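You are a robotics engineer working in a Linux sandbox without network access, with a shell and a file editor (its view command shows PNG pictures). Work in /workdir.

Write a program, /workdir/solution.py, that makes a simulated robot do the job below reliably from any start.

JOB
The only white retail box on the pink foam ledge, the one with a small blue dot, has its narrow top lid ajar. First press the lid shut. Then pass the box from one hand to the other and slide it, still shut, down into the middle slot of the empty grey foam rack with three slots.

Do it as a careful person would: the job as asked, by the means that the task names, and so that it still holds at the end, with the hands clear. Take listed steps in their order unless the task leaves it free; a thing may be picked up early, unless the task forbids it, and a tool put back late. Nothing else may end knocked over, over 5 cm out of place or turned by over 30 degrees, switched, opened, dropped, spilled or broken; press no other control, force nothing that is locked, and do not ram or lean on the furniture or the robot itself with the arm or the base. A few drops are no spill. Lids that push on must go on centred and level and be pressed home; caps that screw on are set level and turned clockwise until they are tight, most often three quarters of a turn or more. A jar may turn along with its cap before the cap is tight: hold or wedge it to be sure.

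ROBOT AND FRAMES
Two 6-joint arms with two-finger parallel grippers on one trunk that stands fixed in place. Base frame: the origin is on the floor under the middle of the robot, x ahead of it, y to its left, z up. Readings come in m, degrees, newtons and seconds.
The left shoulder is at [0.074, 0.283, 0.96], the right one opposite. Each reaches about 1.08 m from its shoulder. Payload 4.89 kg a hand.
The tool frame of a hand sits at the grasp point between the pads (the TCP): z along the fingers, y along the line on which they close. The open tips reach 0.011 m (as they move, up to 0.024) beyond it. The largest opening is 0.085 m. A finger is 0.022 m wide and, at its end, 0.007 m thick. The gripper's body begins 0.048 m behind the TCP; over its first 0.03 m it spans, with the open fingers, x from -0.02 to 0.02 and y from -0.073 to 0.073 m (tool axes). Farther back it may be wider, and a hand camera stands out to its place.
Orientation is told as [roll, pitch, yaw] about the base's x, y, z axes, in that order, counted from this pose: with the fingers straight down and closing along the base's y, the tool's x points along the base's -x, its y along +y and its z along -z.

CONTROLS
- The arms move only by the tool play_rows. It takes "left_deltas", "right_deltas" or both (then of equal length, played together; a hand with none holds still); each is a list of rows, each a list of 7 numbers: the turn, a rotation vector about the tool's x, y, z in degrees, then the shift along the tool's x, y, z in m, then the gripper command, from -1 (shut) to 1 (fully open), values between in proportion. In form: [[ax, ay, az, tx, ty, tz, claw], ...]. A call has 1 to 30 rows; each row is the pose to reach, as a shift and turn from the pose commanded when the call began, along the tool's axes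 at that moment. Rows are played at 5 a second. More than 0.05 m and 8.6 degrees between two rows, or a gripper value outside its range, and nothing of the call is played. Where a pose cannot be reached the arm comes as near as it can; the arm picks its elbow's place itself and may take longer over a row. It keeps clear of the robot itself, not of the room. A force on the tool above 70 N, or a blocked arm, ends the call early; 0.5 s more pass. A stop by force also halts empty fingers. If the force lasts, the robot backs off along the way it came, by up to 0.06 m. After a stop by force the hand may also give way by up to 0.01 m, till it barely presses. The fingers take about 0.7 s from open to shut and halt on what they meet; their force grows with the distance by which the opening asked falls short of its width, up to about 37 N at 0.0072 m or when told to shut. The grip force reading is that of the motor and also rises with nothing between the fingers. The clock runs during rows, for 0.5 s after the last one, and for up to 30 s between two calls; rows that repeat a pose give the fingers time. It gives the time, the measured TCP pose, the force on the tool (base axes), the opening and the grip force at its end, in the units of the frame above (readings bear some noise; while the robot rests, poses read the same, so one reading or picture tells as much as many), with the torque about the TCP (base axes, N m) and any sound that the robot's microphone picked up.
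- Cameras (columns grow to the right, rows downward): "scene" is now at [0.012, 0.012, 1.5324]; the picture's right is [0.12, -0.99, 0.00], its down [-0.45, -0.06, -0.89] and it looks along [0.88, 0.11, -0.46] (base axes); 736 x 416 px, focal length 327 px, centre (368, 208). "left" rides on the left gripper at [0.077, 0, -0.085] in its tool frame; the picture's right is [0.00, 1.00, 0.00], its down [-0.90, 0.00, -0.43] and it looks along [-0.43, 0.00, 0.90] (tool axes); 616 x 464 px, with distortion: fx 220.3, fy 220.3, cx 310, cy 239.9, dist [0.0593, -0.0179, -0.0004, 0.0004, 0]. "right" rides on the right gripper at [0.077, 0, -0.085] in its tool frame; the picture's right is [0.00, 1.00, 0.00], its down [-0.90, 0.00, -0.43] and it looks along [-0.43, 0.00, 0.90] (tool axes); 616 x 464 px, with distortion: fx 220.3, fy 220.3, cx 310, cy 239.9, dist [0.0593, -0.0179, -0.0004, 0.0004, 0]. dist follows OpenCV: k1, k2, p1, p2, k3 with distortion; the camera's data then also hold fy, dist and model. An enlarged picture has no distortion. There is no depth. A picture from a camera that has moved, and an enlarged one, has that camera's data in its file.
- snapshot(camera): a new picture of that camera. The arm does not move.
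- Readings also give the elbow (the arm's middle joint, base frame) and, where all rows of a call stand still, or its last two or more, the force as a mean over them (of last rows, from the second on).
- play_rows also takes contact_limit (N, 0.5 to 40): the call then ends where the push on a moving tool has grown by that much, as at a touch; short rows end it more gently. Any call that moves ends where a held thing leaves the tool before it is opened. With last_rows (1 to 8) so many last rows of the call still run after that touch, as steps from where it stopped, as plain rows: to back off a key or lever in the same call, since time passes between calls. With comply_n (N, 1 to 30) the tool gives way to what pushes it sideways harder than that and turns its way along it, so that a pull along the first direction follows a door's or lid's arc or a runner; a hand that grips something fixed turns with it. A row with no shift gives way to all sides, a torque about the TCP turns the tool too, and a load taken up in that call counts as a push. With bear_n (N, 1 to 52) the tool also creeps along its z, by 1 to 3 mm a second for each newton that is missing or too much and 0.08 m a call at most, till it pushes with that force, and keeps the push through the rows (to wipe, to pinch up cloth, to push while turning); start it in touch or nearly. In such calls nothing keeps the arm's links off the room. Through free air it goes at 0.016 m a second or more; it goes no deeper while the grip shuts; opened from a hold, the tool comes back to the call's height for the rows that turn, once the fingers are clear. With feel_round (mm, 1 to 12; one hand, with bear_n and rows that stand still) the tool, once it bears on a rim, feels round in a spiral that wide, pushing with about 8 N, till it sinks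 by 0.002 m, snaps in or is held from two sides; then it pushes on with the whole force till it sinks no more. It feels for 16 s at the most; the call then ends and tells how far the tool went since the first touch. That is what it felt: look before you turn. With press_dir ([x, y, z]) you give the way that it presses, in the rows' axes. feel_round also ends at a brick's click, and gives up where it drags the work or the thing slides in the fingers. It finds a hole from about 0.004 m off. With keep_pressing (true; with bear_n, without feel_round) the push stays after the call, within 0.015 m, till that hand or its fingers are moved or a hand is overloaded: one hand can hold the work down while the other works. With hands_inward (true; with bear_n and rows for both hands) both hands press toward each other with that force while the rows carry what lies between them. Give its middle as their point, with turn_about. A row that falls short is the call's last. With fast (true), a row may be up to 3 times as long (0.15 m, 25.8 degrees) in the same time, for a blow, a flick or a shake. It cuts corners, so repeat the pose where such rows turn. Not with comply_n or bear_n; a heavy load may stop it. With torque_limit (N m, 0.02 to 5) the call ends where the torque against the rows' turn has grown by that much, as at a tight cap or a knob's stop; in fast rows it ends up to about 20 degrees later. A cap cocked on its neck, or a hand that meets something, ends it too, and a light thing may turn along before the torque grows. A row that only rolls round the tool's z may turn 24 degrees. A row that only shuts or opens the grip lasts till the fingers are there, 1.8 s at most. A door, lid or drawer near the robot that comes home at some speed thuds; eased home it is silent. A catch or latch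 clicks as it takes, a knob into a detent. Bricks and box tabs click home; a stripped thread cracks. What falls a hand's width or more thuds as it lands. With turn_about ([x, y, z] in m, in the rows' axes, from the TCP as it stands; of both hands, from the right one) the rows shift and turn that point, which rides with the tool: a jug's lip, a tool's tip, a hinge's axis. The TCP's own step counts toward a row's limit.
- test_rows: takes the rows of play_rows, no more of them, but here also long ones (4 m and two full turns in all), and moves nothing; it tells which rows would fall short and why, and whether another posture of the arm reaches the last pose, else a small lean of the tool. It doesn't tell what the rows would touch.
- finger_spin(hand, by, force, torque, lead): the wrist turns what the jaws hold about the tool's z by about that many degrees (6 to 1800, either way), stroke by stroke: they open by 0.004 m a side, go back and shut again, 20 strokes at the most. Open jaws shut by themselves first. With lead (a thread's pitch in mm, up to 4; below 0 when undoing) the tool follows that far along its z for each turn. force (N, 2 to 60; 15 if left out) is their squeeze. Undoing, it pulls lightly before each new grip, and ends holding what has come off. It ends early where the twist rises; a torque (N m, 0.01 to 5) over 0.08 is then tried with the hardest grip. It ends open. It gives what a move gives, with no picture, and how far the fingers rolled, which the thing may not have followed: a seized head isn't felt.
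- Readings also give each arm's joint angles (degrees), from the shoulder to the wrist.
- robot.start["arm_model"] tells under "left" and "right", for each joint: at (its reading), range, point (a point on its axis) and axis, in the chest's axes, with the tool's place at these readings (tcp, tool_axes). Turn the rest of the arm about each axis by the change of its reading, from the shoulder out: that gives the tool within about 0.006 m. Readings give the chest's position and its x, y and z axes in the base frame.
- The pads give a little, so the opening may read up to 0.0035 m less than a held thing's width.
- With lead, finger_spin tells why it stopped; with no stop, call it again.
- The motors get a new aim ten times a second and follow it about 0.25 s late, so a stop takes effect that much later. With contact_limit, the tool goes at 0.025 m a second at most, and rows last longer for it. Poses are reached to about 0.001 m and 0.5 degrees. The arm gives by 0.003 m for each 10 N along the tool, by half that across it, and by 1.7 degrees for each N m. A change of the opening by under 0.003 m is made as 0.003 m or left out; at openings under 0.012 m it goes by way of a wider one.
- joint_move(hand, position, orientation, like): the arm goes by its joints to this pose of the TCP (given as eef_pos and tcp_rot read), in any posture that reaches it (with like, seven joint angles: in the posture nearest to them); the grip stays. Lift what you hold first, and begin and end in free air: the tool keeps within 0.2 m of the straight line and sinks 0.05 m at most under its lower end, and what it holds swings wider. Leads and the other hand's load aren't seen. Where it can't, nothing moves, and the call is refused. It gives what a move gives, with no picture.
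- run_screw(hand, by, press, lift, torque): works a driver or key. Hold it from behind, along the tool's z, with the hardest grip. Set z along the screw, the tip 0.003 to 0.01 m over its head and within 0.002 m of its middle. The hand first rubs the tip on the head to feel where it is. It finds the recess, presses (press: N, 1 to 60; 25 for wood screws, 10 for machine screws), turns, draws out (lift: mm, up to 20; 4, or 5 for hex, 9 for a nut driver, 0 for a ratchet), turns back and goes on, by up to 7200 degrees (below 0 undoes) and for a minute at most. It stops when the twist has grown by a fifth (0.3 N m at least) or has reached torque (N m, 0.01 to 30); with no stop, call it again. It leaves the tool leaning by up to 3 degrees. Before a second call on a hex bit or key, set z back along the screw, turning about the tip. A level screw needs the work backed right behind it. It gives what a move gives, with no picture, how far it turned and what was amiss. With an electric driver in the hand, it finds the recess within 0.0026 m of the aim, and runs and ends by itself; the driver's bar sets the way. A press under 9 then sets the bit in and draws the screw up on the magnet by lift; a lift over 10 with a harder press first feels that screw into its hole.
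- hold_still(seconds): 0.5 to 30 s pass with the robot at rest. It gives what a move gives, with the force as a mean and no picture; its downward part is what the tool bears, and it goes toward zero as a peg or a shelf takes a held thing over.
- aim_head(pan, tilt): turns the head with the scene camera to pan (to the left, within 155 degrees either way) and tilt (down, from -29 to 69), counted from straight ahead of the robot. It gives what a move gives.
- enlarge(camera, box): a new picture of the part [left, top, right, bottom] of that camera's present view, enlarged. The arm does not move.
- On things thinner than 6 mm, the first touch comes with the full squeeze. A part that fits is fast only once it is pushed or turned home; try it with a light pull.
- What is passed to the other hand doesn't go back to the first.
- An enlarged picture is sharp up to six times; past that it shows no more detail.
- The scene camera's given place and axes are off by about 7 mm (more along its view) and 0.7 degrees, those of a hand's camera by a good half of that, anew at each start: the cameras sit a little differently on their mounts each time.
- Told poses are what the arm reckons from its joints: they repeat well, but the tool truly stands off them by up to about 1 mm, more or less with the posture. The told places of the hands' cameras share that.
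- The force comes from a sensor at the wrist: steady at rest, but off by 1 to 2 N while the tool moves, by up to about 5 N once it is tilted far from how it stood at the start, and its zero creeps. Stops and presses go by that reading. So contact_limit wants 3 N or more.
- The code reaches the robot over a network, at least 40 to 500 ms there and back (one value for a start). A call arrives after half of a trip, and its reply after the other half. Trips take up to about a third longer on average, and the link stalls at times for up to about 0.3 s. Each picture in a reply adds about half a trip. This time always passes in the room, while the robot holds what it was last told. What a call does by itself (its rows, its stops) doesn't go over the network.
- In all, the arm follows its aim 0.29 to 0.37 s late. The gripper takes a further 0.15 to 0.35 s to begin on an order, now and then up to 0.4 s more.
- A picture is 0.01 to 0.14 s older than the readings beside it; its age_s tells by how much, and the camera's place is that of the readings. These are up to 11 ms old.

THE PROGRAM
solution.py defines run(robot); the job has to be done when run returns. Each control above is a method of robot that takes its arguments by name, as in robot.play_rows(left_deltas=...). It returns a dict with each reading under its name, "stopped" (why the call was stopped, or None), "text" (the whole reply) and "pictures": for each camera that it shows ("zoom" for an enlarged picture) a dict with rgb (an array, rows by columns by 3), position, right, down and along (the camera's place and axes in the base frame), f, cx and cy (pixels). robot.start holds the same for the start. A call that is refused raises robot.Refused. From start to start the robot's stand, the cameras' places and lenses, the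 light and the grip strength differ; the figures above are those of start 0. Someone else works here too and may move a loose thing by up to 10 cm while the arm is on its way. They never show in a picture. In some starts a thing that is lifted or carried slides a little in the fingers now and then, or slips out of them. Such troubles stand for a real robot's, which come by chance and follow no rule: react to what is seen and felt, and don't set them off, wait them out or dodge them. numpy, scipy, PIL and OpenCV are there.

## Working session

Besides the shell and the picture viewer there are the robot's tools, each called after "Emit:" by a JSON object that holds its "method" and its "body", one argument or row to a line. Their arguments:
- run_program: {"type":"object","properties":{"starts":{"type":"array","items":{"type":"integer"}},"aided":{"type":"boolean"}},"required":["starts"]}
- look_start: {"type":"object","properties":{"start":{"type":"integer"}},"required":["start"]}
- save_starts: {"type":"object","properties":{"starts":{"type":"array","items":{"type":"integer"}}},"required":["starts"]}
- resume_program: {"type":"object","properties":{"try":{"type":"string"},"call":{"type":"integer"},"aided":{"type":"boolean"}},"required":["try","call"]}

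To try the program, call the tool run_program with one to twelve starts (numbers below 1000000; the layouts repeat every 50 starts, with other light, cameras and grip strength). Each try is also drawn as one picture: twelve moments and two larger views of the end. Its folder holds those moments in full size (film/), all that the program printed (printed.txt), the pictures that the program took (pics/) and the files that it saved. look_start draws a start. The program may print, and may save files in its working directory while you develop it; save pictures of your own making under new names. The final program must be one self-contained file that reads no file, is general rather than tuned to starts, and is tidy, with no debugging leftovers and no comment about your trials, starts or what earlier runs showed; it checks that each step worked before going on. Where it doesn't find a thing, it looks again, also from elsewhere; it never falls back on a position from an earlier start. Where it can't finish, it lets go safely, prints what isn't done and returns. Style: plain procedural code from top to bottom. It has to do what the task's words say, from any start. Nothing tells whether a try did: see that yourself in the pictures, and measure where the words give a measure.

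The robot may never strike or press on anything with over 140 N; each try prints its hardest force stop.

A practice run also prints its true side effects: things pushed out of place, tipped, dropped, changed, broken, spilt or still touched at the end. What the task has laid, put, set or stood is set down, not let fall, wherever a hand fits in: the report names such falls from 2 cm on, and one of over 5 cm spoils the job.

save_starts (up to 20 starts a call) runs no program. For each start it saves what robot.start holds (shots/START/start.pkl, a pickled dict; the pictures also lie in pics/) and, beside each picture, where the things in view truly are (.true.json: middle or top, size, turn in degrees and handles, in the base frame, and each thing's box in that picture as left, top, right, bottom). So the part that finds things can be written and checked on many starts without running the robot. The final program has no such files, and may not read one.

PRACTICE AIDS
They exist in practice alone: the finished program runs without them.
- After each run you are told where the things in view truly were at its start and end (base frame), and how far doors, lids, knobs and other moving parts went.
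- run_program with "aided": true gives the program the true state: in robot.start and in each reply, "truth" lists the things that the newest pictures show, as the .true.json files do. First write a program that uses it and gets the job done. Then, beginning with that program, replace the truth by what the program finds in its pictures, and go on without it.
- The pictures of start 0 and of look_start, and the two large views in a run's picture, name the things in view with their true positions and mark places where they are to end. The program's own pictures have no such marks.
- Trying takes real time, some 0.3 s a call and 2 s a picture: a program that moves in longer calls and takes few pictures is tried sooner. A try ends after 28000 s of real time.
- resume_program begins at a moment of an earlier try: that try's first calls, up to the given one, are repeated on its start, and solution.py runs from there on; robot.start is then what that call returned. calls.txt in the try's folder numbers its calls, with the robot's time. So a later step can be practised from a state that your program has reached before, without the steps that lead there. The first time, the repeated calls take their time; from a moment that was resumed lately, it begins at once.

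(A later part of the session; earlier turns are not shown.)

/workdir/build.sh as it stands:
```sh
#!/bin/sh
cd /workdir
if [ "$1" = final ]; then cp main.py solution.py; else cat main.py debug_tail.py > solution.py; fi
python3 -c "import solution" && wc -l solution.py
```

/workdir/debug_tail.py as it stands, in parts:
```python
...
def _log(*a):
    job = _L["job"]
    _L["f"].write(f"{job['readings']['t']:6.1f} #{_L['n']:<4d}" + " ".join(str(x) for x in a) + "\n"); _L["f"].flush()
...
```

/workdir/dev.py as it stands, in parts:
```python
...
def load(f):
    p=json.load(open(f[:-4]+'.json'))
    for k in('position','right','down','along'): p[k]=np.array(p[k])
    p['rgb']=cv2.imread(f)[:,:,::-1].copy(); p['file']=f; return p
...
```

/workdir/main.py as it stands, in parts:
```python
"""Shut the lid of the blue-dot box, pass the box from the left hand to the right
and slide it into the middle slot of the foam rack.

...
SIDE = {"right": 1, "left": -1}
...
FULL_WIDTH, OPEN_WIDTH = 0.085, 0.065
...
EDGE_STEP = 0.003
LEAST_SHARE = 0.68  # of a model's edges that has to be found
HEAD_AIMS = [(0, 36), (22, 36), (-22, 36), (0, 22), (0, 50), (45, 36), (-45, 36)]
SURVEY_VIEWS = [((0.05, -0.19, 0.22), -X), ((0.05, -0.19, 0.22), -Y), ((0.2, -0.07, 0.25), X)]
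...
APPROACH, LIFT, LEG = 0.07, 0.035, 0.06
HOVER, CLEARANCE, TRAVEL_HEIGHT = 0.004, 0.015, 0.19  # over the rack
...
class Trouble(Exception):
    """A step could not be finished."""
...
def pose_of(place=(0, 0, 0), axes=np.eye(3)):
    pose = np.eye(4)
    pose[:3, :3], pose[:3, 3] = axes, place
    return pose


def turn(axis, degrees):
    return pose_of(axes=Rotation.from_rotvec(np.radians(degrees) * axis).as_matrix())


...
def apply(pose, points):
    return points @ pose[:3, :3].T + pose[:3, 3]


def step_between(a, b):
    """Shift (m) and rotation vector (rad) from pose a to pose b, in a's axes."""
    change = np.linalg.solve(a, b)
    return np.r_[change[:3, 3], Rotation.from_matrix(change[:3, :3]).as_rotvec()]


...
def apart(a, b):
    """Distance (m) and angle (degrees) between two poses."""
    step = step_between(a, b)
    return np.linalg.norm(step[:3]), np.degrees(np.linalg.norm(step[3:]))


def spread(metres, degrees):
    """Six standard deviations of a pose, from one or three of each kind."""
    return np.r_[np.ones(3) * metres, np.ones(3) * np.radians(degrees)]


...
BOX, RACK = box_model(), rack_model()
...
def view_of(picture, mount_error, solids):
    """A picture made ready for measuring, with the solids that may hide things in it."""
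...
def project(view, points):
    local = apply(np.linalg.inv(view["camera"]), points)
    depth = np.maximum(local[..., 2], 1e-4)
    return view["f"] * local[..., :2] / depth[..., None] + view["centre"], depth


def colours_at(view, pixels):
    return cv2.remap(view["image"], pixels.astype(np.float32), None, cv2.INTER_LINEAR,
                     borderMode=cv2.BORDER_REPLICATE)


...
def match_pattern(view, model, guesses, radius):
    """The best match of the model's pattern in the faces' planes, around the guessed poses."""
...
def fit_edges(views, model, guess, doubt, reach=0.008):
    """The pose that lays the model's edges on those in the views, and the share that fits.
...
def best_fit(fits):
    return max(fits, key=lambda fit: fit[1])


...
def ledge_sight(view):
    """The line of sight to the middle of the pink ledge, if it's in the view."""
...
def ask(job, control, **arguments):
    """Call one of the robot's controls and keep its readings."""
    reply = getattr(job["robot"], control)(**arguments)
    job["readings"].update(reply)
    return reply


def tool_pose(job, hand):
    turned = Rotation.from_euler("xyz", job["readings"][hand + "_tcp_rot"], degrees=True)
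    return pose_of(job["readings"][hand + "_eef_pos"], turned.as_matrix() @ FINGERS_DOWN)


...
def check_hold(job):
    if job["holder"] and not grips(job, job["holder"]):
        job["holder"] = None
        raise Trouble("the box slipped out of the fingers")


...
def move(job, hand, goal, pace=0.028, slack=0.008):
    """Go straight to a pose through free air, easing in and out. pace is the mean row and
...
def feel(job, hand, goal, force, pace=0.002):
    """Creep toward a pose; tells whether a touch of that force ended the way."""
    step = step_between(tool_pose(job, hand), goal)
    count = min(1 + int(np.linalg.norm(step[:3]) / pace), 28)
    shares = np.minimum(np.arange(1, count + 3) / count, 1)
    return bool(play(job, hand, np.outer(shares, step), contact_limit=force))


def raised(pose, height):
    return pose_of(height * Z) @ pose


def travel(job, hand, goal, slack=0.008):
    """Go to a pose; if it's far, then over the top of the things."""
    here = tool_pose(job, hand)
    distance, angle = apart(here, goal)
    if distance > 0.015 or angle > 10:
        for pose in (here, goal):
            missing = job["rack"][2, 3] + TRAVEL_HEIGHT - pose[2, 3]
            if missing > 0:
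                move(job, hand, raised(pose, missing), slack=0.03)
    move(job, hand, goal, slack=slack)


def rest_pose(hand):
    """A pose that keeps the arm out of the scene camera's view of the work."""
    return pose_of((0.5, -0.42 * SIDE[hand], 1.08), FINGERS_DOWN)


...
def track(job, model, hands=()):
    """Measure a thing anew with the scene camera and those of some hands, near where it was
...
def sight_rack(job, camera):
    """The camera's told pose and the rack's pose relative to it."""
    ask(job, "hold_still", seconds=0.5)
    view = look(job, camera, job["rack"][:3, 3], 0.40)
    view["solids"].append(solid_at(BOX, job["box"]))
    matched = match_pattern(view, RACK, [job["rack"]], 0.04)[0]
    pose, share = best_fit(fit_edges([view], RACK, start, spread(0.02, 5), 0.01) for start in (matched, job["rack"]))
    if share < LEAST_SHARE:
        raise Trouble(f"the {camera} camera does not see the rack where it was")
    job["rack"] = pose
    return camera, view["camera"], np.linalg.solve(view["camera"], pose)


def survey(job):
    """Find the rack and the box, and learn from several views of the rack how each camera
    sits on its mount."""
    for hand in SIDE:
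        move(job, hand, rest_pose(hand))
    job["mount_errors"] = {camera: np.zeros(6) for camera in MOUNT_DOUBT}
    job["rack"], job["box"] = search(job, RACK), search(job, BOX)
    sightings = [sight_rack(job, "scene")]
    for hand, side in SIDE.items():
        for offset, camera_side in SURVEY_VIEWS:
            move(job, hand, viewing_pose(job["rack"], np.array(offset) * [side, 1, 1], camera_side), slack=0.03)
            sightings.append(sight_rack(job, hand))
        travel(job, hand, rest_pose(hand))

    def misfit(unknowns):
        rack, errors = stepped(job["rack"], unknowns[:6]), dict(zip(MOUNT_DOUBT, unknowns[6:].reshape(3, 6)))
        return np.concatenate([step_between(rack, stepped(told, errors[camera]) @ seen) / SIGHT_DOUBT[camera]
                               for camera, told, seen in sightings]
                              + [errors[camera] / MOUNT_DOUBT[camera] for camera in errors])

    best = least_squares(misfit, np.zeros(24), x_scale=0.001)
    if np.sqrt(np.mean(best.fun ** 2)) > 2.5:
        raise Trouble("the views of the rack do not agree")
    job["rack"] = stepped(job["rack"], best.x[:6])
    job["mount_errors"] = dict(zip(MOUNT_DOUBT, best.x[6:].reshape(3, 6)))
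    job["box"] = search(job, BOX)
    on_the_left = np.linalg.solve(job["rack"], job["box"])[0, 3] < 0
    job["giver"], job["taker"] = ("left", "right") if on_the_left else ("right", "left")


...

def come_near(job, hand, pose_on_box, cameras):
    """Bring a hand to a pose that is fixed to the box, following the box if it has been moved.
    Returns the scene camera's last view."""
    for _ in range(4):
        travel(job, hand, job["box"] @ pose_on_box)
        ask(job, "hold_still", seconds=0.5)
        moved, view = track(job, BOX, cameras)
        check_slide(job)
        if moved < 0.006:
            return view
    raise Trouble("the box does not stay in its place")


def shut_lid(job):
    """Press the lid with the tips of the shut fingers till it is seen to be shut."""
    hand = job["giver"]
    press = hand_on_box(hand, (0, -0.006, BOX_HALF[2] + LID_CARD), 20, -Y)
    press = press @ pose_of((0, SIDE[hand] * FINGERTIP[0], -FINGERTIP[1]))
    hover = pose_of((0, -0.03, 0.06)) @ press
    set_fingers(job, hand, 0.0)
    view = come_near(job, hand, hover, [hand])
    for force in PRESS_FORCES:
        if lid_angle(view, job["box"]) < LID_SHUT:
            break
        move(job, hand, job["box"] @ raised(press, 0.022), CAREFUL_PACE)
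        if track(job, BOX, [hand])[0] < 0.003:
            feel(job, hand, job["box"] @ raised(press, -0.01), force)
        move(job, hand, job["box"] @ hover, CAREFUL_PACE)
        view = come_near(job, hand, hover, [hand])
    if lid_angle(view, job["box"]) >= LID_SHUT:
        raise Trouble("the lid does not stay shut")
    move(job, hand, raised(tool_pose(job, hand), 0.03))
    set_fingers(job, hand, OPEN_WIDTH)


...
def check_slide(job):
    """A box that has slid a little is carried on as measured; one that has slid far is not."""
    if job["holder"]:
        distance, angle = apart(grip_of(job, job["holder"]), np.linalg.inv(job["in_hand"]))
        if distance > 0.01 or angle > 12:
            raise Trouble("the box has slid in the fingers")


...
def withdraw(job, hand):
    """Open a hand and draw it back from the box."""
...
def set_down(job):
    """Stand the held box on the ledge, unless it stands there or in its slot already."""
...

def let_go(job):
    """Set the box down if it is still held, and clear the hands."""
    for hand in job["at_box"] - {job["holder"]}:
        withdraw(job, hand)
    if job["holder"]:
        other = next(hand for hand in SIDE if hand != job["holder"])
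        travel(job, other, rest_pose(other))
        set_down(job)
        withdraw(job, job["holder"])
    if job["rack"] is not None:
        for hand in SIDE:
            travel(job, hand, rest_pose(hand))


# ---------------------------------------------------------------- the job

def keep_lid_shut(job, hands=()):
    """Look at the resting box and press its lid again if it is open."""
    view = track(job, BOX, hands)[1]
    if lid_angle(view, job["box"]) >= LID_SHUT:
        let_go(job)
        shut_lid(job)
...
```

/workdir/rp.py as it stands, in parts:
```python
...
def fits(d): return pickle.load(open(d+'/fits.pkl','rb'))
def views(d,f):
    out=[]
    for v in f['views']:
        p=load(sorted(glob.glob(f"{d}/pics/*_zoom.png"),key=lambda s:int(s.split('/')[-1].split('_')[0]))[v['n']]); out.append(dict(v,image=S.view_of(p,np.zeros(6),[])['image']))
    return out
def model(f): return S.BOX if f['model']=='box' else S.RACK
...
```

View /tmp/m.png

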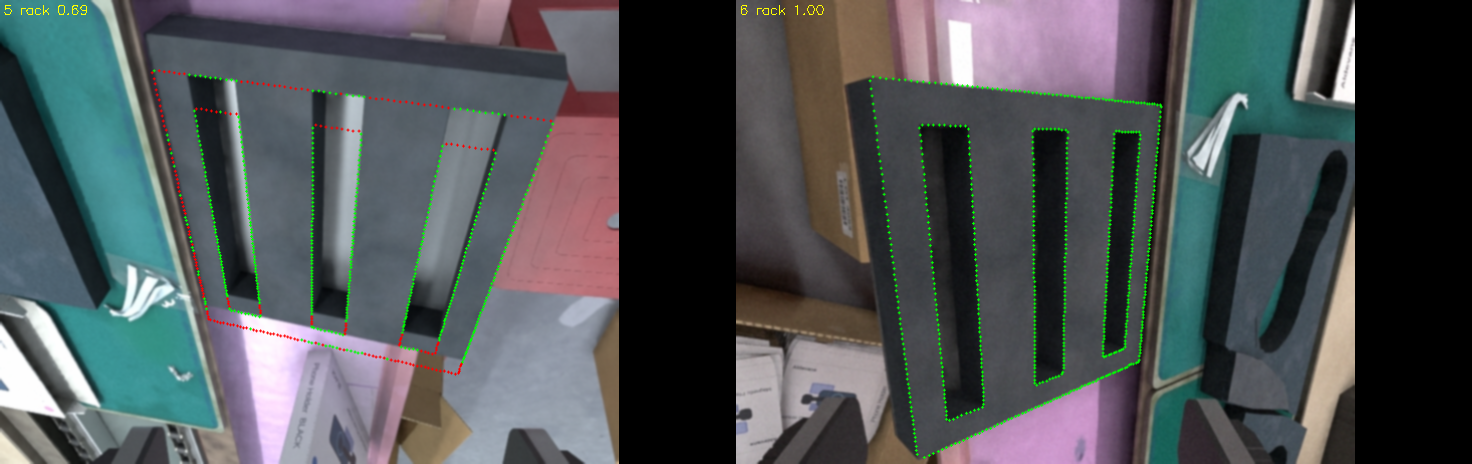

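```bash
cd /workdir && python3 - <<'E'
s=open('main.py').read()
s=s.replace('''LEAST_SHARE = 0.68  # of a model's edges that has to be found
''','''LEAST_SHARE, SURVEY_SHARE = 0.68, 0.86  # of a model's edges that has to be found
''')
s=s.replace('''    matched = match_pattern(view, RACK, [job["rack"]], 0.04)[0]
    pose, share = best_fit(fit_edges([view], RACK, start, spread(0.02, 5), 0.01) for start in (matched, job["rack"]))
    if share < LEAST_SHARE:
''','''    starts = [job["rack"] @ pose_of((x, y, 0)) for x, y in product(np.linspace(-0.024, 0.024, 5), repeat=2)]
    starts.append(match_pattern(view, RACK, [job["rack"]], 0.04)[0])
    pose, share = best_fit(fit_edges([view], RACK, start, spread(0.02, 5), 0.01) for start in starts)
    if share < SURVEY_SHARE:
''')
s=s.replace('''np.sqrt(np.mean(best.fun ** 2)) > 2.5:''','''np.sqrt(np.mean(best.fun ** 2)) > 1.3:''')
s=s.replace('''                    return pose
    raise Trouble(f"the {model['name']} is not to be seen")''','''                    return pose
    ask(job, "aim_head", pan=HEAD_AIMS[0][0], tilt=HEAD_AIMS[0][1])
    raise Trouble(f"the {model['name']} is not to be seen")''')
open('main.py','w').write(s)
E
./build.sh
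cat > t10.py <<'E'
import sys,rp,numpy as np,main as S,glob,time
from itertools import product
for d in sys.argv[1:]:
    F=[f for f in rp.fits(d) if f['model']=='rack' and f['doubt'][0]==0.02]
    out=[]
    for f in F[1::2]:
        V=rp.views(d,f); t=time.time()
        R=[S.fit_edges(V,S.RACK,f['guess']@S.pose_of((x,y,0)),S.spread(0.02,5),0.01) for x,y in product(np.linspace(-0.024,0.024,5),repeat=2)]
        p,s=S.best_fit(R); good=sum(S.apart(p,q)[0]<0.002 for q,_ in R); wrong=max([w for q,w in R if S.apart(p,q)[0]>0.002]+[0])
        out.append(f"{s:.2f}/{good}/{wrong:.2f}")
    print(d,' '.join(out),round(time.time()-t,1))
E
python3 t10.py runs/018_start3* runs/018_start2* runs/014*
grep -hE "track (box|rack)" runs/01[458]_*/log.txt | awk '{for(i=1;i<=NF;i++) if($i=="moved") m=$(i+1); if (m>5) print}' | cut -c1-150
```

```text
1038 solution.py
runs/018_start30 1.00/3/0.74 1.00/3/0.76 1.00/3/0.74 0.92/1/0.70 1.00/1/0.73 1.00/3/0.74 0.97/2/0.78 1.1
runs/018_start31 1.00/3/0.75 1.00/4/0.77 1.00/4/0.73 0.97/3/0.72 1.00/1/0.76 1.00/2/0.73 0.96/2/0.76 1.0
runs/018_start32 1.00/3/0.77 1.00/2/0.76 1.00/1/0.74 0.99/1/0.77 1.00/4/0.77 1.00/1/0.73 0.98/1/0.77 1.1
runs/018_start33 1.00/3/0.74 0.98/1/0.74 0.99/4/0.73 0.98/4/0.74 0.96/4/0.71 1.00/3/0.73 0.99/1/0.78 0.9
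runs/018_start20 1.00/3/0.74 0.99/2/0.73 1.00/2/0.74 0.98/1/0.76 1.00/2/0.78 1.00/2/0.74 0.98/2/0.76 1.0
runs/018_start28 1.00/3/0.74 0.98/3/0.74 1.00/2/0.74 0.96/2/0.75 1.00/1/0.77 1.00/4/0.74 0.97/1/0.78 1.1
runs/018_start29 1.00/3/0.77 0.99/2/0.74 1.00/3/0.73 0.98/2/0.75 1.00/3/0.77 1.00/4/0.74 0.99/4/0.74 1.1
runs/014_start15 1.00/3/0.74 0.98/2/0.75 1.00/2/0.74 0.98/2/0.74 1.00/3/0.76 1.00/1/0.74 0.98/2/0.77 1.1
runs/014_start16 1.00/3/0.76 1.00/4/0.75 1.00/2/0.74 0.98/2/0.74 1.00/4/0.75 1.00/1/0.74 0.98/1/0.80 1.1
runs/014_start17 1.00/3/0.73 1.00/2/0.77 0.99/2/0.74 0.98/4/0.74 0.96/3/0.74 1.00/1/0.73 0.99/1/0.77 0.9
runs/014_start2 1.00/3/0.77 1.00/3/0.75 1.00/3/0.76 0.98/2/0.75 1.00/4/0.77 1.00/2/0.73 0.98/2/0.76 1.0
 154.0 #100   track box ['left'] moved 28.9 [850.8 167.1 820.9 | yaw -72.3 inpl 1.4 lean -0.7] TRUE [0.851, 0.167, 0.82] yaw -72.0 tilt 1 lid -0.0 [0.
 124.4 #101   track box ['left'] moved 41.0 [854.8 174.5 812.0 | yaw -89.5 inpl -0.1 lean 0.4] TRUE [0.854, 0.174, 0.813] yaw -90.0 tilt 0 lid -0.0 [0
 132.0 #94    track box ['left'] moved 30.6 [802.0 168.1 818.3 | yaw -72.1 inpl 0.7 lean -0.5] TRUE [0.802, 0.168, 0.819] yaw -72.0 tilt 1 lid -0.0 [0
 120.5 #94    track box ['left'] moved 34.1 [801.5 168.4 814.9 | yaw -71.9 inpl 0.8 lean -0.2] TRUE [0.802, 0.168, 0.816] yaw -72.0 tilt 1 lid -0.0 [0
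 250.8 #285   track rack [] moved 6.8 [868.1 -94.0 797.8 | yaw -90.2 inpl -0.0 lean -4.6]  [1.0, 1.0, 0.15, 0.16, 1.0, 1.0, 1.0, 0.12, 0.09]
```

```bash
cd /workdir && python3 - <<'E'
s=open('main.py').read()
s=s.replace("np.linspace(-0.024, 0.024, 5)","np.linspace(-0.024, 0.024, 7)")
old=s[s.index('def travel(job, hand, goal'):s.index('def rest_pose(hand)')]
s=s.replace(old,'''def overhead(job, pose):
    """The pose over a given one at which a hand clears the things."""
    return raised(pose, max(0.0, job["rack"][2, 3] + TRAVEL_HEIGHT - pose[2, 3]))


def close_by(a, b):
    distance, angle = apart(a, b)
    return distance < 0.015 and angle < 10


def travel(job, hand, goal, slack=0.008):
    """Go to a pose; if it's far, then over the top of the things."""
    if not close_by(tool_pose(job, hand), goal):
        for pose in (overhead(job, tool_pose(job, hand)), overhead(job, goal)):
            if not close_by(tool_pose(job, hand), pose):
                move(job, hand, pose, slack=0.03)
    if not close_by(tool_pose(job, hand), goal) or slack < 0.015:
        move(job, hand, goal, slack=slack)


''')
open('main.py','w').write(s)
E
grep -n "travel(" main.py
```

```text
470:def travel(job, hand, goal, slack=0.008):
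613:        travel(job, hand, rest_pose(hand))
657:        travel(job, hand, job["box"] @ pose_on_box)
811:        travel(job, other, rest_pose(other))
816:            travel(job, hand, rest_pose(hand))
909:    travel(job, giver, viewing_pose(job["rack"] @ pose_of(0.03 * Z), offset, -SIDE[giver] * X), 0.03)
```

```bash
cd /workdir && python3 - <<'E'
s=open('main.py').read()
old=s[s.index('def travel(job, hand, goal'):s.index('def rest_pose(hand)')]
s=s.replace(old,'''def travel(job, hand, goal, slack=0.008):
    """Go to a pose; if it's far, then over the top of the things."""
    here = tool_pose(job, hand)
    if not close_by(here, goal):
        for pose in (here, goal):
            if not close_by(pose, overhead(job, pose)):
                move(job, hand, overhead(job, pose), slack=0.03)
    move(job, hand, goal, slack=slack)


''')
old=s[s.index('def come_near('):s.index('def shut_lid(job)')]
s=s.replace(old,'''def come_near(job, hand, pose_on_box, cameras):
    """Bring a hand to a pose that is fixed to the box, first over it and then down, following
    the box if it has been moved. Returns the scene camera's last view."""
    for _ in range(5):
        if not close_by(tool_pose(job, hand), job["box"] @ pose_on_box):
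            travel(job, hand, overhead(job, job["box"] @ pose_on_box), 0.03)
            if track(job, BOX, cameras)[0] > 0.006:
                continue
        check_slide(job)
        move(job, hand, job["box"] @ pose_on_box)
        ask(job, "hold_still", seconds=0.5)
        moved, view = track(job, BOX, cameras)
        check_slide(job)
        if moved < 0.006:
            return view
    raise Trouble("the box does not stay in its place")


''')
open('main.py','w').write(s)
E
cat > inject.py <<'E'

# ======================= fault injection (development only)
_F = {}
def _once(k):
    _F[k] = _F.get(k, 0) + 1; return _F[k]
_cn = come_near
def come_near(job, hand, pose, cameras):
    n = _once("near")
    if n in (1, 3) and not job["holder"]:
        job["box"] = pose_of((0.03, 0.09, 0) if n == 1 else (-0.07, 0.06, 0)) @ job["box"] @ turn(Z, 25 if n == 1 else -20); _log("INJ belief")
    return _cn(job, hand, pose, cameras)
_sb = shift_box
def shift_box(job, goal):
    if job["holder"] == job["taker"] and _once("leg") == _F["which"]:
        hand = job["holder"]; _log("INJ slip")
        step = step_between(tool_pose(job, hand), goal @ np.linalg.inv(job["in_hand"]))
        claw = 2 * job["opening"][hand] / FULL_WIDTH - 1
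        rows = [[*np.degrees(s[3:]).tolist(), *s[:3].tolist(), claw + (0.12 if 1 <= i <= _F["long"] else 0)] for i, s in enumerate(np.outer(np.r_[np.linspace(0.1, 1, 8), 1, 1, 1, 1], step))]
        ask(job, "play_rows", **{hand + "_deltas": rows}); check_hold(job)
        return track(job, BOX, [hand])
    return _sb(job, goal)
_si = slide_in
def slide_in(job):
    n = _once("in")
    if n <= 2:
        _log("INJ off")
        move(job, job["holder"], pose_of([(0.003, 0, 0), (0, 0.003, 0)][n - 1]) @ tool_pose(job, job["holder"]))
    return _si(job)
_run3 = run
def run(robot):
    h = int(abs(robot.start["right_eef_pos"][0]) * 1e4)
    _F["which"], _F["long"] = 2 + h % 4, 3
    print("leg", _F["which"])
    _run3(robot)
E
cat main.py debug_tail.py inject.py > solution.py
```

```text
(no output)
```

Emit:
{"method": "run_program", "body": {
  "starts": [30,19,21,24],
  "aided": true
}}

```text
start 30: the program ran to its end; ended at 338 s after 409 calls; force stops 0; side effects: none; picture: runs/019_start30/film.png
truly, at the start (base frame, m): blue-dot retail box lid middle [0.857, 0.158, 0.88], turned to 23.3 degrees (shut 0.0, open 110.0); blue-dot retail box middle [0.856, 0.158, 0.812], turned -72.0 degrees; middle rack slot top [0.865, -0.1, 0.762], turned -90.0 degrees; blue-dot retail box left dust flap middle [0.833, 0.227, 0.876], turned to 13.4 degrees (shut 0.0, open 90.0); blue-dot retail box tuck tab middle [0.846, 0.155, 0.878], turned to 103.0 degrees (shut 90.0, open 22.0); mobile phone middle [0.856, 0.358, 0.754], turned -89.0 degrees
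truly, at the end (base frame, m): blue-dot retail box lid middle [0.877, -0.1, 0.887], turned to -0.0 degrees (shut 0.0, open 110.0); blue-dot retail box middle [0.871, -0.1, 0.824], turned -90.0 degrees; middle rack slot top [0.865, -0.1, 0.762], turned -90.0 degrees; yellow film scrap middle [0.802, -0.425, 0.765], turned -90.0 degrees; yellow film scrap middle [0.797, -0.507, 0.767], turned -90.0 degrees
truly, parts that move: blue-dot retail box lid turns from 0 (shut) to 110 (open) degrees: 23.3 at the start, -0 to 23.3 on the way, -0 at the end; blue-dot retail box left dust flap turns from 0 (shut) to 90 (open) degrees: 13.4 at the start, 0.9 to 13.4 on the way, 0.9 at the end; blue-dot retail box tuck tab turns from 90 (shut) to 22 (open) degrees: 103 at the start, 87.9 to 103 on the way, 88.1 at the end; first green pallet slides from 0 (shut) to 343 (open) mm: -0 at the start, -0 to -0 on the way, -0 at the end; blue-dot retail box right dust flap turns from 0 (shut) to 90 (open) degrees: 13.4 at the start, 0.8 to 13.4 on the way, 0.9 at the end; pink-dot retail box left dust flap turns from 0 (shut) to 90 (open) degrees: 80 at the start, 80 to 80 on the way, 80 at the end; second green pallet slides from 0 (shut) to 343 (open) mm: 0 at the start, 0 to 0 on the way, 0 at the end; pink-dot retail box tuck tab turns from 90 (shut) to 22 (open) degrees: 16 at the start, 16 to 16 on the way, 16 at the end
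leg 2
Trying to slide the box into the middle slot: the box slipped out of the fingers
Done: the box was shut and passed on, and sits in the middle slot.

start 19: the program ran to its end; ended at 428 s after 391 calls; force stops 0; side effects: none; picture: runs/019_start19/film.png
truly, at the start (base frame, m): blue-dot retail box lid middle [0.857, 0.158, 0.88], turned to 23.3 degrees (shut 0.0, open 110.0); blue-dot retail box middle [0.856, 0.158, 0.812], turned -72.0 degrees; middle rack slot top [0.865, -0.1, 0.762], turned -90.0 degrees; blue-dot retail box tuck tab middle [0.846, 0.155, 0.878], turned to 103.0 degrees (shut 90.0, open 22.0); mobile phone middle [0.856, 0.358, 0.754], turned -89.0 degrees
truly, at the end (base frame, m): blue-dot retail box lid middle [0.876, -0.101, 0.887], turned to -0.0 degrees (shut 0.0, open 110.0); blue-dot retail box middle [0.87, -0.101, 0.824], turned -90.0 degrees; middle rack slot top [0.865, -0.1, 0.762], turned -90.0 degrees; yellow film scrap middle [0.802, -0.425, 0.765], turned -90.0 degrees; yellow film scrap middle [0.797, -0.507, 0.767], turned -90.0 degrees
truly, parts that move: blue-dot retail box lid turns from 0 (shut) to 110 (open) degrees: 23.3 at the start, -0 to 23.3 on the way, -0 at the end; blue-dot retail box tuck tab turns from 90 (shut) to 22 (open) degrees: 103 at the start, 87.9 to 103 on the way, 88 at the end; blue-dot retail box left dust flap turns from 0 (shut) to 90 (open) degrees: 13.4 at the start, 0.9 to 13.4 on the way, 0.9 at the end; first green pallet slides from 0 (shut) to 343 (open) mm: -0 at the start, -0 to -0 on the way, -0 at the end; pink-dot retail box left dust flap turns from 0 (shut) to 90 (open) degrees: 80 at the start, 80 to 80 on the way, 80 at the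 end; pink-dot retail box tuck tab turns from 90 (shut) to 22 (open) degrees: 16 at the start, 16 to 16 on the way, 16 at the end; blue-dot retail box right dust flap turns from 0 (shut) to 90 (open) degrees: 13.4 at the start, 0.8 to 13.4 on the way, 0.9 at the end; second green pallet slides from 0 (shut) to 343 (open) mm: 0 at the start, 0 to 0 on the way, 0 at the end
leg 2
Trying to slide the box into the middle slot: the box slipped out of the fingers
Done: the box was shut and passed on, and sits in the middle slot.

start 21: the program ran to its end; ended at 366 s after 511 calls; force stops 0; side effects: none; picture: runs/019_start21/film.png
truly, at the start (base frame, m): blue-dot retail box lid middle [0.857, 0.208, 0.88], turned to 23.3 degrees (shut 0.0, open 110.0); blue-dot retail box middle [0.856, 0.208, 0.812], turned -72.0 degrees; middle rack slot top [0.865, -0.05, 0.762], turned -90.0 degrees; blue-dot retail box left dust flap middle [0.833, 0.277, 0.876], turned to 13.4 degrees (shut 0.0, open 90.0); blue-dot retail box tuck tab middle [0.846, 0.205, 0.878], turned to 103.0 degrees (shut 90.0, open 22.0); mobile phone middle [0.856, 0.408, 0.754], turned -89.0 degrees; grey tape ball middle [0.828, -0.239, 0.755], turned -90.0 degrees
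truly, at the end (base frame, m): blue-dot retail box lid middle [0.876, -0.05, 0.887], turned to -0.0 degrees (shut 0.0, open 110.0); blue-dot retail box middle [0.871, -0.05, 0.824], turned -90.0 degrees; middle rack slot top [0.865, -0.05, 0.762], turned -90.0 degrees; yellow film scrap middle [0.797, -0.457, 0.767], turned -90.0 degrees; yellow film scrap middle [0.802, -0.375, 0.765], turned -90.0 degrees
truly, parts that move: blue-dot retail box lid turns from 0 (shut) to 110 (open) degrees: 23.3 at the start, -0 to 23.3 on the way, -0 at the end; blue-dot retail box left dust flap turns from 0 (shut) to 90 (open) degrees: 13.4 at the start, 0.9 to 13.4 on the way, 0.9 at the end; blue-dot retail box tuck tab turns from 90 (shut) to 22 (open) degrees: 103 at the start, 87.9 to 103 on the way, 88 at the end; first green pallet slides from 0 (shut) to 343 (open) mm: -0 at the start, -0 to -0 on the way, -0 at the end; blue-dot retail box right dust flap turns from 0 (shut) to 90 (open) degrees: 13.4 at the start, 0.8 to 13.4 on the way, 0.9 at the end; pink-dot retail box left dust flap turns from 0 (shut) to 90 (open) degrees: 80 at the start, 80 to 80 on the way, 80 at the end; second green pallet slides from 0 (shut) to 343 (open) mm: 0 at the start, 0 to 0 on the way, 0 at the end; pink-dot retail box tuck tab turns from 90 (shut) to 22 (open) degrees: 16 at the start, 16 to 16 on the way, 16 at the end
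leg 4
Trying to slide the box into the middle slot: the box has slid in the fingers
Done: the box was shut and passed on, and sits in the middle slot.

start 24: the program ran to its end; ended at 489 s after 453 calls; force stops 0; side effects: none; picture: runs/019_start24/film.png
truly, at the start (base frame, m): blue-dot retail box lid middle [0.907, 0.159, 0.88], turned to 23.3 degrees (shut 0.0, open 110.0); blue-dot retail box middle [0.906, 0.158, 0.812], turned -72.0 degrees; middle rack slot top [0.915, -0.1, 0.762], turned -90.0 degrees
truly, at the end (base frame, m): blue-dot retail box lid middle [0.926, -0.1, 0.887], turned to -0.0 degrees (shut 0.0, open 110.0); blue-dot retail box middle [0.92, -0.1, 0.824], turned -90.0 degrees; middle rack slot top [0.916, -0.1, 0.762], turned -90.0 degrees
truly, parts that move: blue-dot retail box lid turns from 0 (shut) to 110 (open) degrees: 23.3 at the start, -0 to 23.3 on the way, -0 at the end; blue-dot retail box tuck tab turns from 90 (shut) to 22 (open) degrees: 103 at the start, 87.9 to 103 on the way, 88.1 at the end; first green pallet slides from 0 (shut) to 343 (open) mm: -0 at the start, -0 to -0 on the way, -0 at the end; pink-dot retail box left dust flap turns from 0 (shut) to 90 (open) degrees: 80 at the start, 80 to 80 on the way, 80 at the end; blue-dot retail box right dust flap turns from 0 (shut) to 90 (open) degrees: 13.4 at the start, 0.8 to 13.4 on the way, 0.9 at the end; second green pallet slides from 0 (shut) to 343 (open) mm: 0 at the start, 0 to 0 on the way, 0 at the end; pink-dot retail box tuck tab turns from 90 (shut) to 22 (open) degrees: 16 at the start, 16 to 16 on the way, 16 at the end; pink-dot retail box lid turns from 0 (shut) to 110 (open) degrees: 84.4 at the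 start, 84.4 to 84.4 on the way, 84.4 at the end
leg 4
Trying to slide the box into the middle slot: the box has slid in the fingers
Done: the box was shut and passed on, and sits in the middle slot.
```

```bash
cd /workdir; f(){ sed -E 's/\[([0-9.]+, )+[0-9.]+\] *$//' $1 | sed -E 's/the force on the tool changed.*got//' ; }; echo == 30; f runs/019_start30/log.txt | grep -A2 "INJ belief" | cut -c1-170;  f runs/019_start30/log.txt | sed -n '/INJ slip/,$p' | grep -vE "fingers|  lid " | head -24 | cut -c1-170; echo == 24;  f runs/019_start24/log.txt | sed -n '/INJ slip/,$p' | head -5 | cut -c1-170; f runs/019_start24/log.txt | sed -n '/INJ off/,$p' | grep -vE "fingers|  lid " | cut -c1-200
```

```text
== 30
  83.3 #45  INJ belief
  87.9 #54    track box ['left'] moved 94.7 [856.0 157.0 811.4 | yaw -72.2 inpl -0.1 lean -0.2] TRUE [0.856, 0.158, 0.812] yaw -72.0 tilt 0 lid 23.3 
  92.0 #59    track box ['left'] moved 0.1 [856.1 157.0 811.4 | yaw -72.3 inpl -0.1 lean -0.2] TRUE [0.856, 0.158, 0.812] yaw -72.0 tilt 0 lid 23.3 
--
 114.2 #83  INJ belief
 118.8 #92    track box ['left'] moved 91.7 [855.3 156.8 812.1 | yaw -72.1 inpl 0.0 lean -0.2] TRUE [0.856, 0.158, 0.812] yaw -72.0 tilt 0 lid -0.0 
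 122.5 #97    track box ['left'] moved 0.3 [855.5 156.9 811.8 | yaw -72.1 inpl -0.0 lean -0.2] TRUE [0.856, 0.158, 0.812] yaw -72.0 tilt 0 lid -0.0 
 181.9 #170 INJ slip
 185.9 #171 LET_GO ()
 185.9 #171 WITHDRAW ('right',)
 205.0 #176 RACK_BOX ()
 205.0 #178   track rack [] moved 0.4 [867.7 -101.1 790.6 | yaw -90.2 inpl -0.1 lean -4.6]  
 205.0 #182   track box [] moved 61.3 [854.5 85.2 811.3 | yaw -90.1 inpl 0.2 lean -0.2] TRUE [0.854, 0.086, 0.812] yaw -90.0 tilt 0 lid -0.0 
 205.0 #182 PICK_UP ('right',)
 205.0 #184   track box [] moved 0.1 [854.5 85.2 811.3 | yaw -90.1 inpl 0.2 lean -0.2] TRUE [0.854, 0.086, 0.812] yaw -90.0 tilt 0 lid -0.0 
 205.0 #184 CLOSE_ON_BOX ('right',)
 215.5 #190   track box ['right'] moved 1.1 [853.6 85.1 812.0 | yaw -90.4 inpl 0.0 lean -0.1] TRUE [0.854, 0.086, 0.812] yaw -90.0 tilt 0 lid -0.0 
 218.9 #196   track box ['right'] moved 0.1 [853.5 85.1 812.1 | yaw -90.2 inpl 0.1 lean -0.1] TRUE [0.854, 0.086, 0.812] yaw -90.0 tilt 0 lid -0.0 
 225.3 #198   feel right False short [ 0.04 -0.26  0.03  0.19 -0.27  0.23] F [2.5, -0.9, 2.6] 
 225.3 #202   track box ['right'] moved 0.1 [853.6 85.0 812.1 | yaw -90.2 inpl 0.2 lean -0.2] TRUE [0.854, 0.086, 0.812] yaw -90.0 tilt 0 lid -0.0 
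 231.4 #209   track box ['right'] moved 0.6 [854.1 84.0 846.7 | yaw -90.7 inpl -0.4 lean -0.0] TRUE [0.854, 0.085, 0.847] yaw -90.0 tilt 0 lid -0.0 
 231.4 #213   track box ['right'] moved 0.7 [853.5 84.0 847.1 | yaw -90.3 inpl 0.0 lean 0.1] TRUE [0.854, 0.085, 0.847] yaw -90.0 tilt 0 lid -0.0 
 231.4 #215   track rack [] moved 0.4 [867.4 -101.1 790.8 | yaw -90.3 inpl -0.2 lean -4.6]  
 235.5 #220   track box ['right'] moved 0.5 [855.8 84.6 869.2 | yaw -90.1 inpl 0.1 lean -4.7] TRUE [0.856, 0.086, 0.87] yaw -90.0 tilt 5 lid -0.0 
 238.3 #225   track box ['right'] moved 0.2 [860.5 38.3 868.5 | yaw -90.6 inpl -0.1 lean -4.7] TRUE [0.86, 0.039, 0.869] yaw -90.0 tilt 5 lid -0.0 
 241.3 #230   track box ['right'] moved 0.2 [864.6 -8.3 869.0 | yaw -90.0 inpl -0.1 lean -4.8] TRUE [0.865, -0.007, 0.869] yaw -90.0 tilt 5 lid -0.0 
 244.1 #235   track box ['right'] moved 0.3 [869.2 -54.8 867.9 | yaw -90.4 inpl -0.1 lean -4.9] TRUE [0.869, -0.054, 0.868] yaw -90.0 tilt 4 lid -0.0 
 246.9 #240   track box ['right'] moved 0.9 [874.3 -100.6 867.9 | yaw -90.8 inpl -0.6 lean -4.4] TRUE [0.874, -0.1, 0.869] yaw -90.0 tilt 4 lid -0.0 
 255.7 #248   track box ['right', 'left'] moved 1.2 [874.2 -100.5 869.1 | yaw -90.5 inpl -0.5 lean -4.3] TRUE [0.874, -0.1, 0.869] yaw -90.0 tilt 4 lid -0.0 
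 255.7 #254   track rack ['right', 'left'] moved 0.3 [867.3 -101.1 791.0 | yaw -90.2 inpl -0.0 lean -4.5]  
 255.7 #254 LINE_UP ()
== 24
 237.9 #184 INJ slip
 243.4 #193   track box ['right'] moved 18.3 [915.6 -34.8 857.1 | yaw -89.8 inpl 0.8 lean -4.8] TRUE [0.916, -0.036, 0.855] yaw -90.0 tilt 5 lid -0.0 
 243.4 #193   X rack_box the box has slid in the fingers 
 243.4 #193 LET_GO ()
 255.9 #195 SET_DOWN ()
 378.9 #321 INJ off
 383.0 #322 SLIDE_IN ()
 385.0 #323    ! play_rows stopped in row 6 (right hand):  []
 385.0 #323   feel right True short [ 2.06 -0.13  2.94 -0.    0.2   0.02] F [2.1, -0.1, 3.7] 
 386.2 #330   rel [0.5 2.4 62.8 | yaw -0.0 inpl 0.0 lean 0.6] feet [0.5  3.09 0.17 0.51 3.   0.42] F [1.6, -1.6, 5.0] TRUE [0.925, -0.101, 0.854] yaw -90.0 tilt 4 lid -0.0 [0.97]
 390.3 #335   track box ['right'] moved 0.5 [925.6 -99.4 861.4 | yaw -90.0 inpl -0.1 lean -4.1] TRUE [0.926, -0.1, 0.861] yaw -90.0 tilt 4 lid -0.0 
 390.3 #341   track box ['right', 'left'] moved 0.4 [925.2 -99.4 861.5 | yaw -89.7 inpl 0.0 lean -4.5] TRUE [0.926, -0.1, 0.86] yaw -90.0 tilt 4 lid -0.0 
 390.3 #347   track rack ['right', 'left'] moved 0.1 [917.4 -98.8 791.9 | yaw -90.0 inpl 0.0 lean -4.7]  
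 390.3 #347 LINE_UP ()
 400.1 #354   rel [0.3 2.3 69.6 | yaw 0.1 inpl -0.1 lean 0.5] feet [0.5  2.66 6.86 0.44 3.03 7.44] F [1.7, -1.0, 0.9] TRUE [0.926, -0.1, 0.86] yaw -90.0 tilt 4 lid -0.0 [0.96]
 405.4 #362   rel [-1.2 -0.5 66.4 | yaw -0.0 inpl -0.4 lean -0.2] feet [-0.78 -0.64  3.34 -0.78 -0.69  4.38] F [2.2, -1.7, 1.3] TRUE [0.923, -0.099, 0.857] yaw -90.0 tilt 5 lid -0.0 [0.98]
 410.6 #370   rel [-0.1 0.3 66.1 | yaw 0.0 inpl -0.5 lean -0.8] feet [ 0.46 -0.57  3.08  0.46 -0.53  4.2 ] F [2.1, -1.3, 1.8] TRUE [0.923, -0.1, 0.857] yaw -90.0 tilt 5 lid -0.0 [0.98]
 410.6 #370 INJ off
 414.7 #371 SLIDE_IN ()
 417.1 #372   feel right False short [-0.07  0.23  1.15 -0.07  0.21 -0.04] F [2.0, -2.6, 3.3] 
 418.3 #379   rel [-3.3 0.9 61.3 | yaw -0.1 inpl 1.5 lean -0.7] feet [-4.99  0.2   1.19 -5.02 -0.02 -3.52] F [2.2, -2.1, 3.1] TRUE [0.924, -0.097, 0.852] yaw -90.0 tilt 5 lid -0.0 [0.95]
 422.6 #384   track box ['right'] moved 0.6 [923.6 -95.6 863.8 | yaw -89.6 inpl 1.7 lean -5.4] TRUE [0.924, -0.097, 0.862] yaw -90.0 tilt 5 lid -0.0 
 422.6 #390   track box ['right', 'left'] moved 0.3 [923.6 -95.6 863.6 | yaw -89.7 inpl 1.7 lean -5.6] TRUE [0.924, -0.097, 0.862] yaw -90.0 tilt 5 lid -0.0 
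 422.6 #396   track rack ['right', 'left'] moved 0.2 [917.5 -98.9 791.7 | yaw -90.1 inpl 0.0 lean -4.7]  
 422.6 #396 LINE_UP ()
 432.6 #403   rel [-3.3 0.6 71.5 | yaw 0.3 inpl 1.5 lean -0.9] feet [-4.83 -0.84 11.37 -5.02 -0.01  6.76] F [2.0, -1.5, 1.0] TRUE [0.924, -0.097, 0.862] yaw -90.0 tilt 5 lid -0.0 [0.97]
 438.1 #411   rel [0.2 -0.1 66.4 | yaw -0.0 inpl -0.2 lean -0.0] feet [ 0.4  -0.04  3.63  0.42 -0.14  4.08] F [2.2, -1.0, 1.6] TRUE [0.923, -0.1, 0.858] yaw -90.0 tilt 4 lid -0.0 [0.97]
 438.1 #411 SLIDE_IN ()
 443.2 #412   feel right False short [-0.08 -0.19 -0.08  0.    0.   -0.  ] F [2.0, -0.8, 2.4] 
 444.5 #419   rel [-0.2 0.4 58.8 | yaw -0.0 inpl -0.3 lean -0.0] feet [ 0.09  0.41 -4.02  0.1   0.33 -3.3 ] F [2.1, -0.8, 2.2] TRUE [0.923, -0.1, 0.85] yaw -90.0 tilt 4 lid -0.0 [0.98]
 449.9 #420   feel right False short [-0.2   0.82 -0.33  0.    0.   -0.  ] F [1.9, -1.3, 2.0] 
 451.2 #427   rel [-0.2 0.8 46.0 | yaw -0.0 inpl -0.3 lean -0.0] feet [  0.09   0.78 -16.89   0.1    0.72 -16.04] F [2.0, -1.3, 1.7] TRUE [0.922, -0.1, 0.837] yaw -90.0 tilt 4 lid -0.0 [0.97]
 456.9 #428   feel right False short [ 0.75  0.01  1.   -0.07  0.21 -0.05] F [2.7, -2.8, 3.3] 
 458.1 #435   rel [-0.2 0.0 33.2 | yaw -0.1 inpl -0.1 lean 0.0] feet [ -0.1    0.19 -29.43  -0.05  -0.11 -29.12] F [2.7, -2.7, 3.5] TRUE [0.92, -0.1, 0.824] yaw -90.0 tilt 4 lid -0.0 [0.96]
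 458.1 #435 WITHDRAW ('right',)
 466.4 #443   track box ['right', 'left'] moved 1.0 [919.5 -98.4 825.5 | yaw -89.9 inpl 0.2 lean -5.3] TRUE [0.92, -0.1, 0.824] yaw -90.0 tilt 4 lid -0.0 
 466.4 #443 FINISH ()
 466.4 #449   track box ['right', 'left'] moved 0.1 [919.6 -98.4 825.5 | yaw -89.9 inpl 0.2 lean -5.3] TRUE [0.92, -0.1, 0.824] yaw -90.0 tilt 4 lid -0.0 
 466.4 #449 LET_GO ()
 488.9 #453 END cpu 50.6
```

Emit:
{"method": "save_starts", "body": {
  "starts": [34,35,36,37,38,39,40,41,42,43,44,45,46,47,48,49,50,51,52,53]
}}

```text
shots/34: start.pkl, pics/000_scene.true.json, pics/000_right.true.json, pics/000_left.true.json
shots/35: start.pkl, pics/000_scene.true.json, pics/000_right.true.json, pics/000_left.true.json
shots/36: start.pkl, pics/000_scene.true.json, pics/000_right.true.json, pics/000_left.true.json
shots/37: start.pkl, pics/000_scene.true.json, pics/000_right.true.json, pics/000_left.true.json
shots/38: start.pkl, pics/000_scene.true.json, pics/000_right.true.json, pics/000_left.true.json
shots/39: start.pkl, pics/000_scene.true.json, pics/000_right.true.json, pics/000_left.true.json
shots/40: start.pkl, pics/000_scene.true.json, pics/000_right.true.json, pics/000_left.true.json
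shots/41: start.pkl, pics/000_scene.true.json, pics/000_right.true.json, pics/000_left.true.json
shots/42: start.pkl, pics/000_scene.true.json, pics/000_right.true.json, pics/000_left.true.json
shots/43: start.pkl, pics/000_scene.true.json, pics/000_right.true.json, pics/000_left.true.json
shots/44: start.pkl, pics/000_scene.true.json, pics/000_right.true.json, pics/000_left.true.json
shots/45: start.pkl, pics/000_scene.true.json, pics/000_right.true.json, pics/000_left.true.json
shots/46: start.pkl, pics/000_scene.true.json, pics/000_right.true.json, pics/000_left.true.json
shots/47: start.pkl, pics/000_scene.true.json, pics/000_right.true.json, pics/000_left.true.json
shots/48: start.pkl, pics/000_scene.true.json, pics/000_right.true.json, pics/000_left.true.json
shots/49: start.pkl, pics/000_scene.true.json, pics/000_right.true.json, pics/000_left.true.json
shots/50: start.pkl, pics/000_scene.true.json, pics/000_right.true.json, pics/000_left.true.json
shots/51: start.pkl, pics/000_scene.true.json, pics/000_right.true.json, pics/000_left.true.json
shots/52: start.pkl, pics/000_scene.true.json, pics/000_right.true.json, pics/000_left.true.json
shots/53: start.pkl, pics/000_scene.true.json, pics/000_right.true.json, pics/000_left.true.json
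```

```bash
cd /workdir && cat > t11.py <<'E'
import sys,rp,numpy as np,main as S,glob,pickle
out=[]
for d in sorted(glob.glob('runs/01[458]_*')):
    F=[f for f in rp.fits(d) if f['model']=='box' and f['doubt'][0]==0.05]
    n=F[0]['n']; f=max((f for f in F if f['n']==n),key=lambda f:f['share']); v=rp.views(d,f)[0]
    pts=S.apply(f['pose'],np.array([[S.DOT_CENTRE,S.DOT_CENTRE-0.018*S.Z]]))
    dot,card=S.colours_at(v,S.project(v,pts)[0])[0]; r,g,b=dot/card
    out.append(f"{b/r:.1f}/{b/g:.2f}")
print(' '.join(out))
out=[]
for k in sorted(glob.glob('shots/*/start.pkl'),key=lambda s:int(s.split('/')[1])):
    p=pickle.load(open(k,'rb'))['pictures']['scene']; v=S.view_of(p,np.zeros(6),[])
    r,g,b=v['image'].transpose(2,0,1); m=np.minimum(r,b)>1.08*g+4
    s=S.ledge_sight(v); c=v['camera'][:3,3]
    hit=None if s is None else c+s*(0.76-c[2])/s[2]
    out.append(f"{k.split('/')[1]}:{m.sum()}:{None if s is None else round(hit[0],2)}")
print(' '.join(out))
E
python3 t11.py
```

```text
2.5/1.61 2.5/1.59 2.4/1.57 2.5/1.59 2.4/1.56 2.5/1.64 2.5/1.61 2.4/1.58 2.4/1.62 2.5/1.60 2.5/1.58 2.6/1.63 2.6/1.60 2.5/1.62 2.6/1.66 2.5/1.61 2.4/1.59 2.5/1.60 2.6/1.64 2.4/1.58 2.5/1.61 2.5/1.59
0:19157:0.88 1:7750:0.9 2:11639:0.75 3:23894:0.82 4:7529:0.91 5:12764:0.86 6:11633:0.6 7:6645:0.94 8:5715:1.06 9:6978:0.92 10:15290:0.74 11:12081:0.97 12:14898:0.92 13:16641:0.83 14:13815:0.93 15:8709:0.96 16:12232:0.88 17:9171:0.96 18:12645:0.64 19:11854:0.86 20:5331:0.96 21:13448:0.92 22:12553:0.95 23:10467:0.85 24:10265:0.86 25:7887:0.9 26:11661:0.61 27:15931:0.83 28:9043:0.89 29:11052:0.93 34:10849:0.74 35:9828:0.96 36:8267:0.99 37:7188:0.88 38:11450:0.78 39:15854:0.8 40:18022:0.79 41:15940:0.87 42:9611:0.88 43:9573:0.91 44:15453:0.89 45:11963:0.94 46:12201:0.84 47:13312:0.69 48:15671:0.83 49:11672:0.8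 50:10822:1.03 51:10782:0.91 52:10000:0.89 53:6967:0.9
```

```bash
cd /workdir && python3 - <<'E'
s=open('main.py').read()
old=s[s.index('def let_go(job):'):s.index('# ---------------------------------------------------------------- the job')]
s=s.replace(old,'''def let_go(job):
    """Set the box down if it is still held, by touch if it can't be seen, and clear the hands."""
    holder = job["holder"]
    for hand in job["at_box"] - {holder}:
        withdraw(job, hand)
    if holder:
        other = next(hand for hand in SIDE if hand != holder)
        travel(job, other, rest_pose(other))
        try:
            set_down(job)
        except Trouble as trouble:
            print(f"While setting the box down: {trouble}")
            if job["holder"]:
                feel(job, holder, raised(tool_pose(job, holder), -2 * LIFT), 4)
        withdraw(job, holder)
    if job["rack"] is not None:
        for hand in SIDE:
            travel(job, hand, rest_pose(hand))


''')
s=s.replace('''"""Shut the lid of the blue-dot box, pass the box from the left hand to the right
and slide it into the middle slot of the foam rack.''','''"""Shut the lid of the blue-dot box, pass the box from one hand to the other
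and slide it into the middle slot of the foam rack.''')
open('main.py','w').write(s)
E
awk 'length>104{print NR": "length": "$0}' main.py; python3 -m pyflakes main.py 2>&1 | head; python3 - <<'E'
import re
s=open('/workdir/main.py').read()
for n in re.findall(r'^def (\w+)',s,re.M)+re.findall(r'\b([A-Z][A-Z_]{2,})\b',s):
    if len(re.findall(r'\b'+n+r'\b',s))<2: print('unused',n)
E
```

```text
169: 105:     for centre, half, dark in [(0, RACK_HALF, 0)] + [(k * SLOT_PITCH, SLOT_HALF, 1) for k in (-1, 0, 1)]:
176: 111:     return {"name": "rack", "edges": np.array(edges), "solid": (pose_of(-0.0175 * Z), np.r_[RACK_HALF, 0.017]),
238: 105:     grid = np.array([[PATTERN_PIXEL, 0, corner[0]], [0, PATTERN_PIXEL, corner[1]], [0, 0, 0], [0, 0, 1]])
239: 106:     floor = 2.0 * (np.indices(size[::-1]).sum(axis=0) % 2).astype(np.float32)  # blank areas match nothing
248: 112:         _, score, _, at = cv2.minMaxLoc(cv2.matchTemplate(flat + floor, model["pattern"], cv2.TM_CCOEFF_NORMED))
268: 107:     points, tangents, darker = points[seen], tangents[seen] @ pose[:3, :3].T, darker[seen] @ pose[:3, :3].T
287: 111:     offset = steps[best] + np.clip(0.5 * (after - before) / np.maximum(2 * here - before - after, 1e-6), -1, 1)
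293: 105:     return offset, weight, np.c_[gradient, np.cross(apply(np.linalg.inv(frame), points), gradient)], span
330: 108:         for model, pose, hiding in ((BOX, box, solid_at(RACK, rack)), (RACK, rack, (box, BOX_HALF + span))):
531: 105:         pose, score = match_pattern(view, model, [pose_of(farther * sight) @ pose for pose in fan], 0.04)
549: 110:         matches = sorted((match_pattern(view, model, [guess], 0.5) for guess in guesses), key=lambda m: -m[1])
570: 118:         views = [look(job, camera, guess[:3, 3], 0.42 if camera == "scene" else 0.34) for camera in ("scene", *hands)]
592: 108:     starts = [job["rack"] @ pose_of((x, y, 0)) for x, y in product(np.linspace(-0.024, 0.024, 7), repeat=2)]
611: 112:             move(job, hand, viewing_pose(job["rack"], np.array(offset) * [side, 1, 1], camera_side), slack=0.03)
616: 109:         rack, errors = stepped(job["rack"], unknowns[:6]), dict(zip(MOUNT_DOUBT, unknowns[6:].reshape(3, 6)))
617: 109:         return np.concatenate([step_between(rack, stepped(told, errors[camera]) @ seen) / SIGHT_DOUBT[camera]
779: 106:     place = apply(job["rack"], np.array([SIDE[job["giver"]] * (RACK_HALF[0] + BOX_HALF[0] + 0.02), y, 0]))
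790: 108:     return bool(np.all(np.abs(feet[:, :2]) < SLOT_HALF + slack) and np.all(feet[:, 2] < slack - SLOT_DEPTH))
801: 110:         shift_box(job, pose_of(job["rack"][:3, 2] * (CLEARANCE - feet_in_rack(job)[:, 2].min())) @ job["box"])
969: 108:              ("pass the box to the other hand", pass_box), ("slide the box into the middle slot", rack_box),
python3.13: No module named pyflakes
unused run
unused WARP_INVERSE_MAP
unused TM_CCOEFF_NORMED
```

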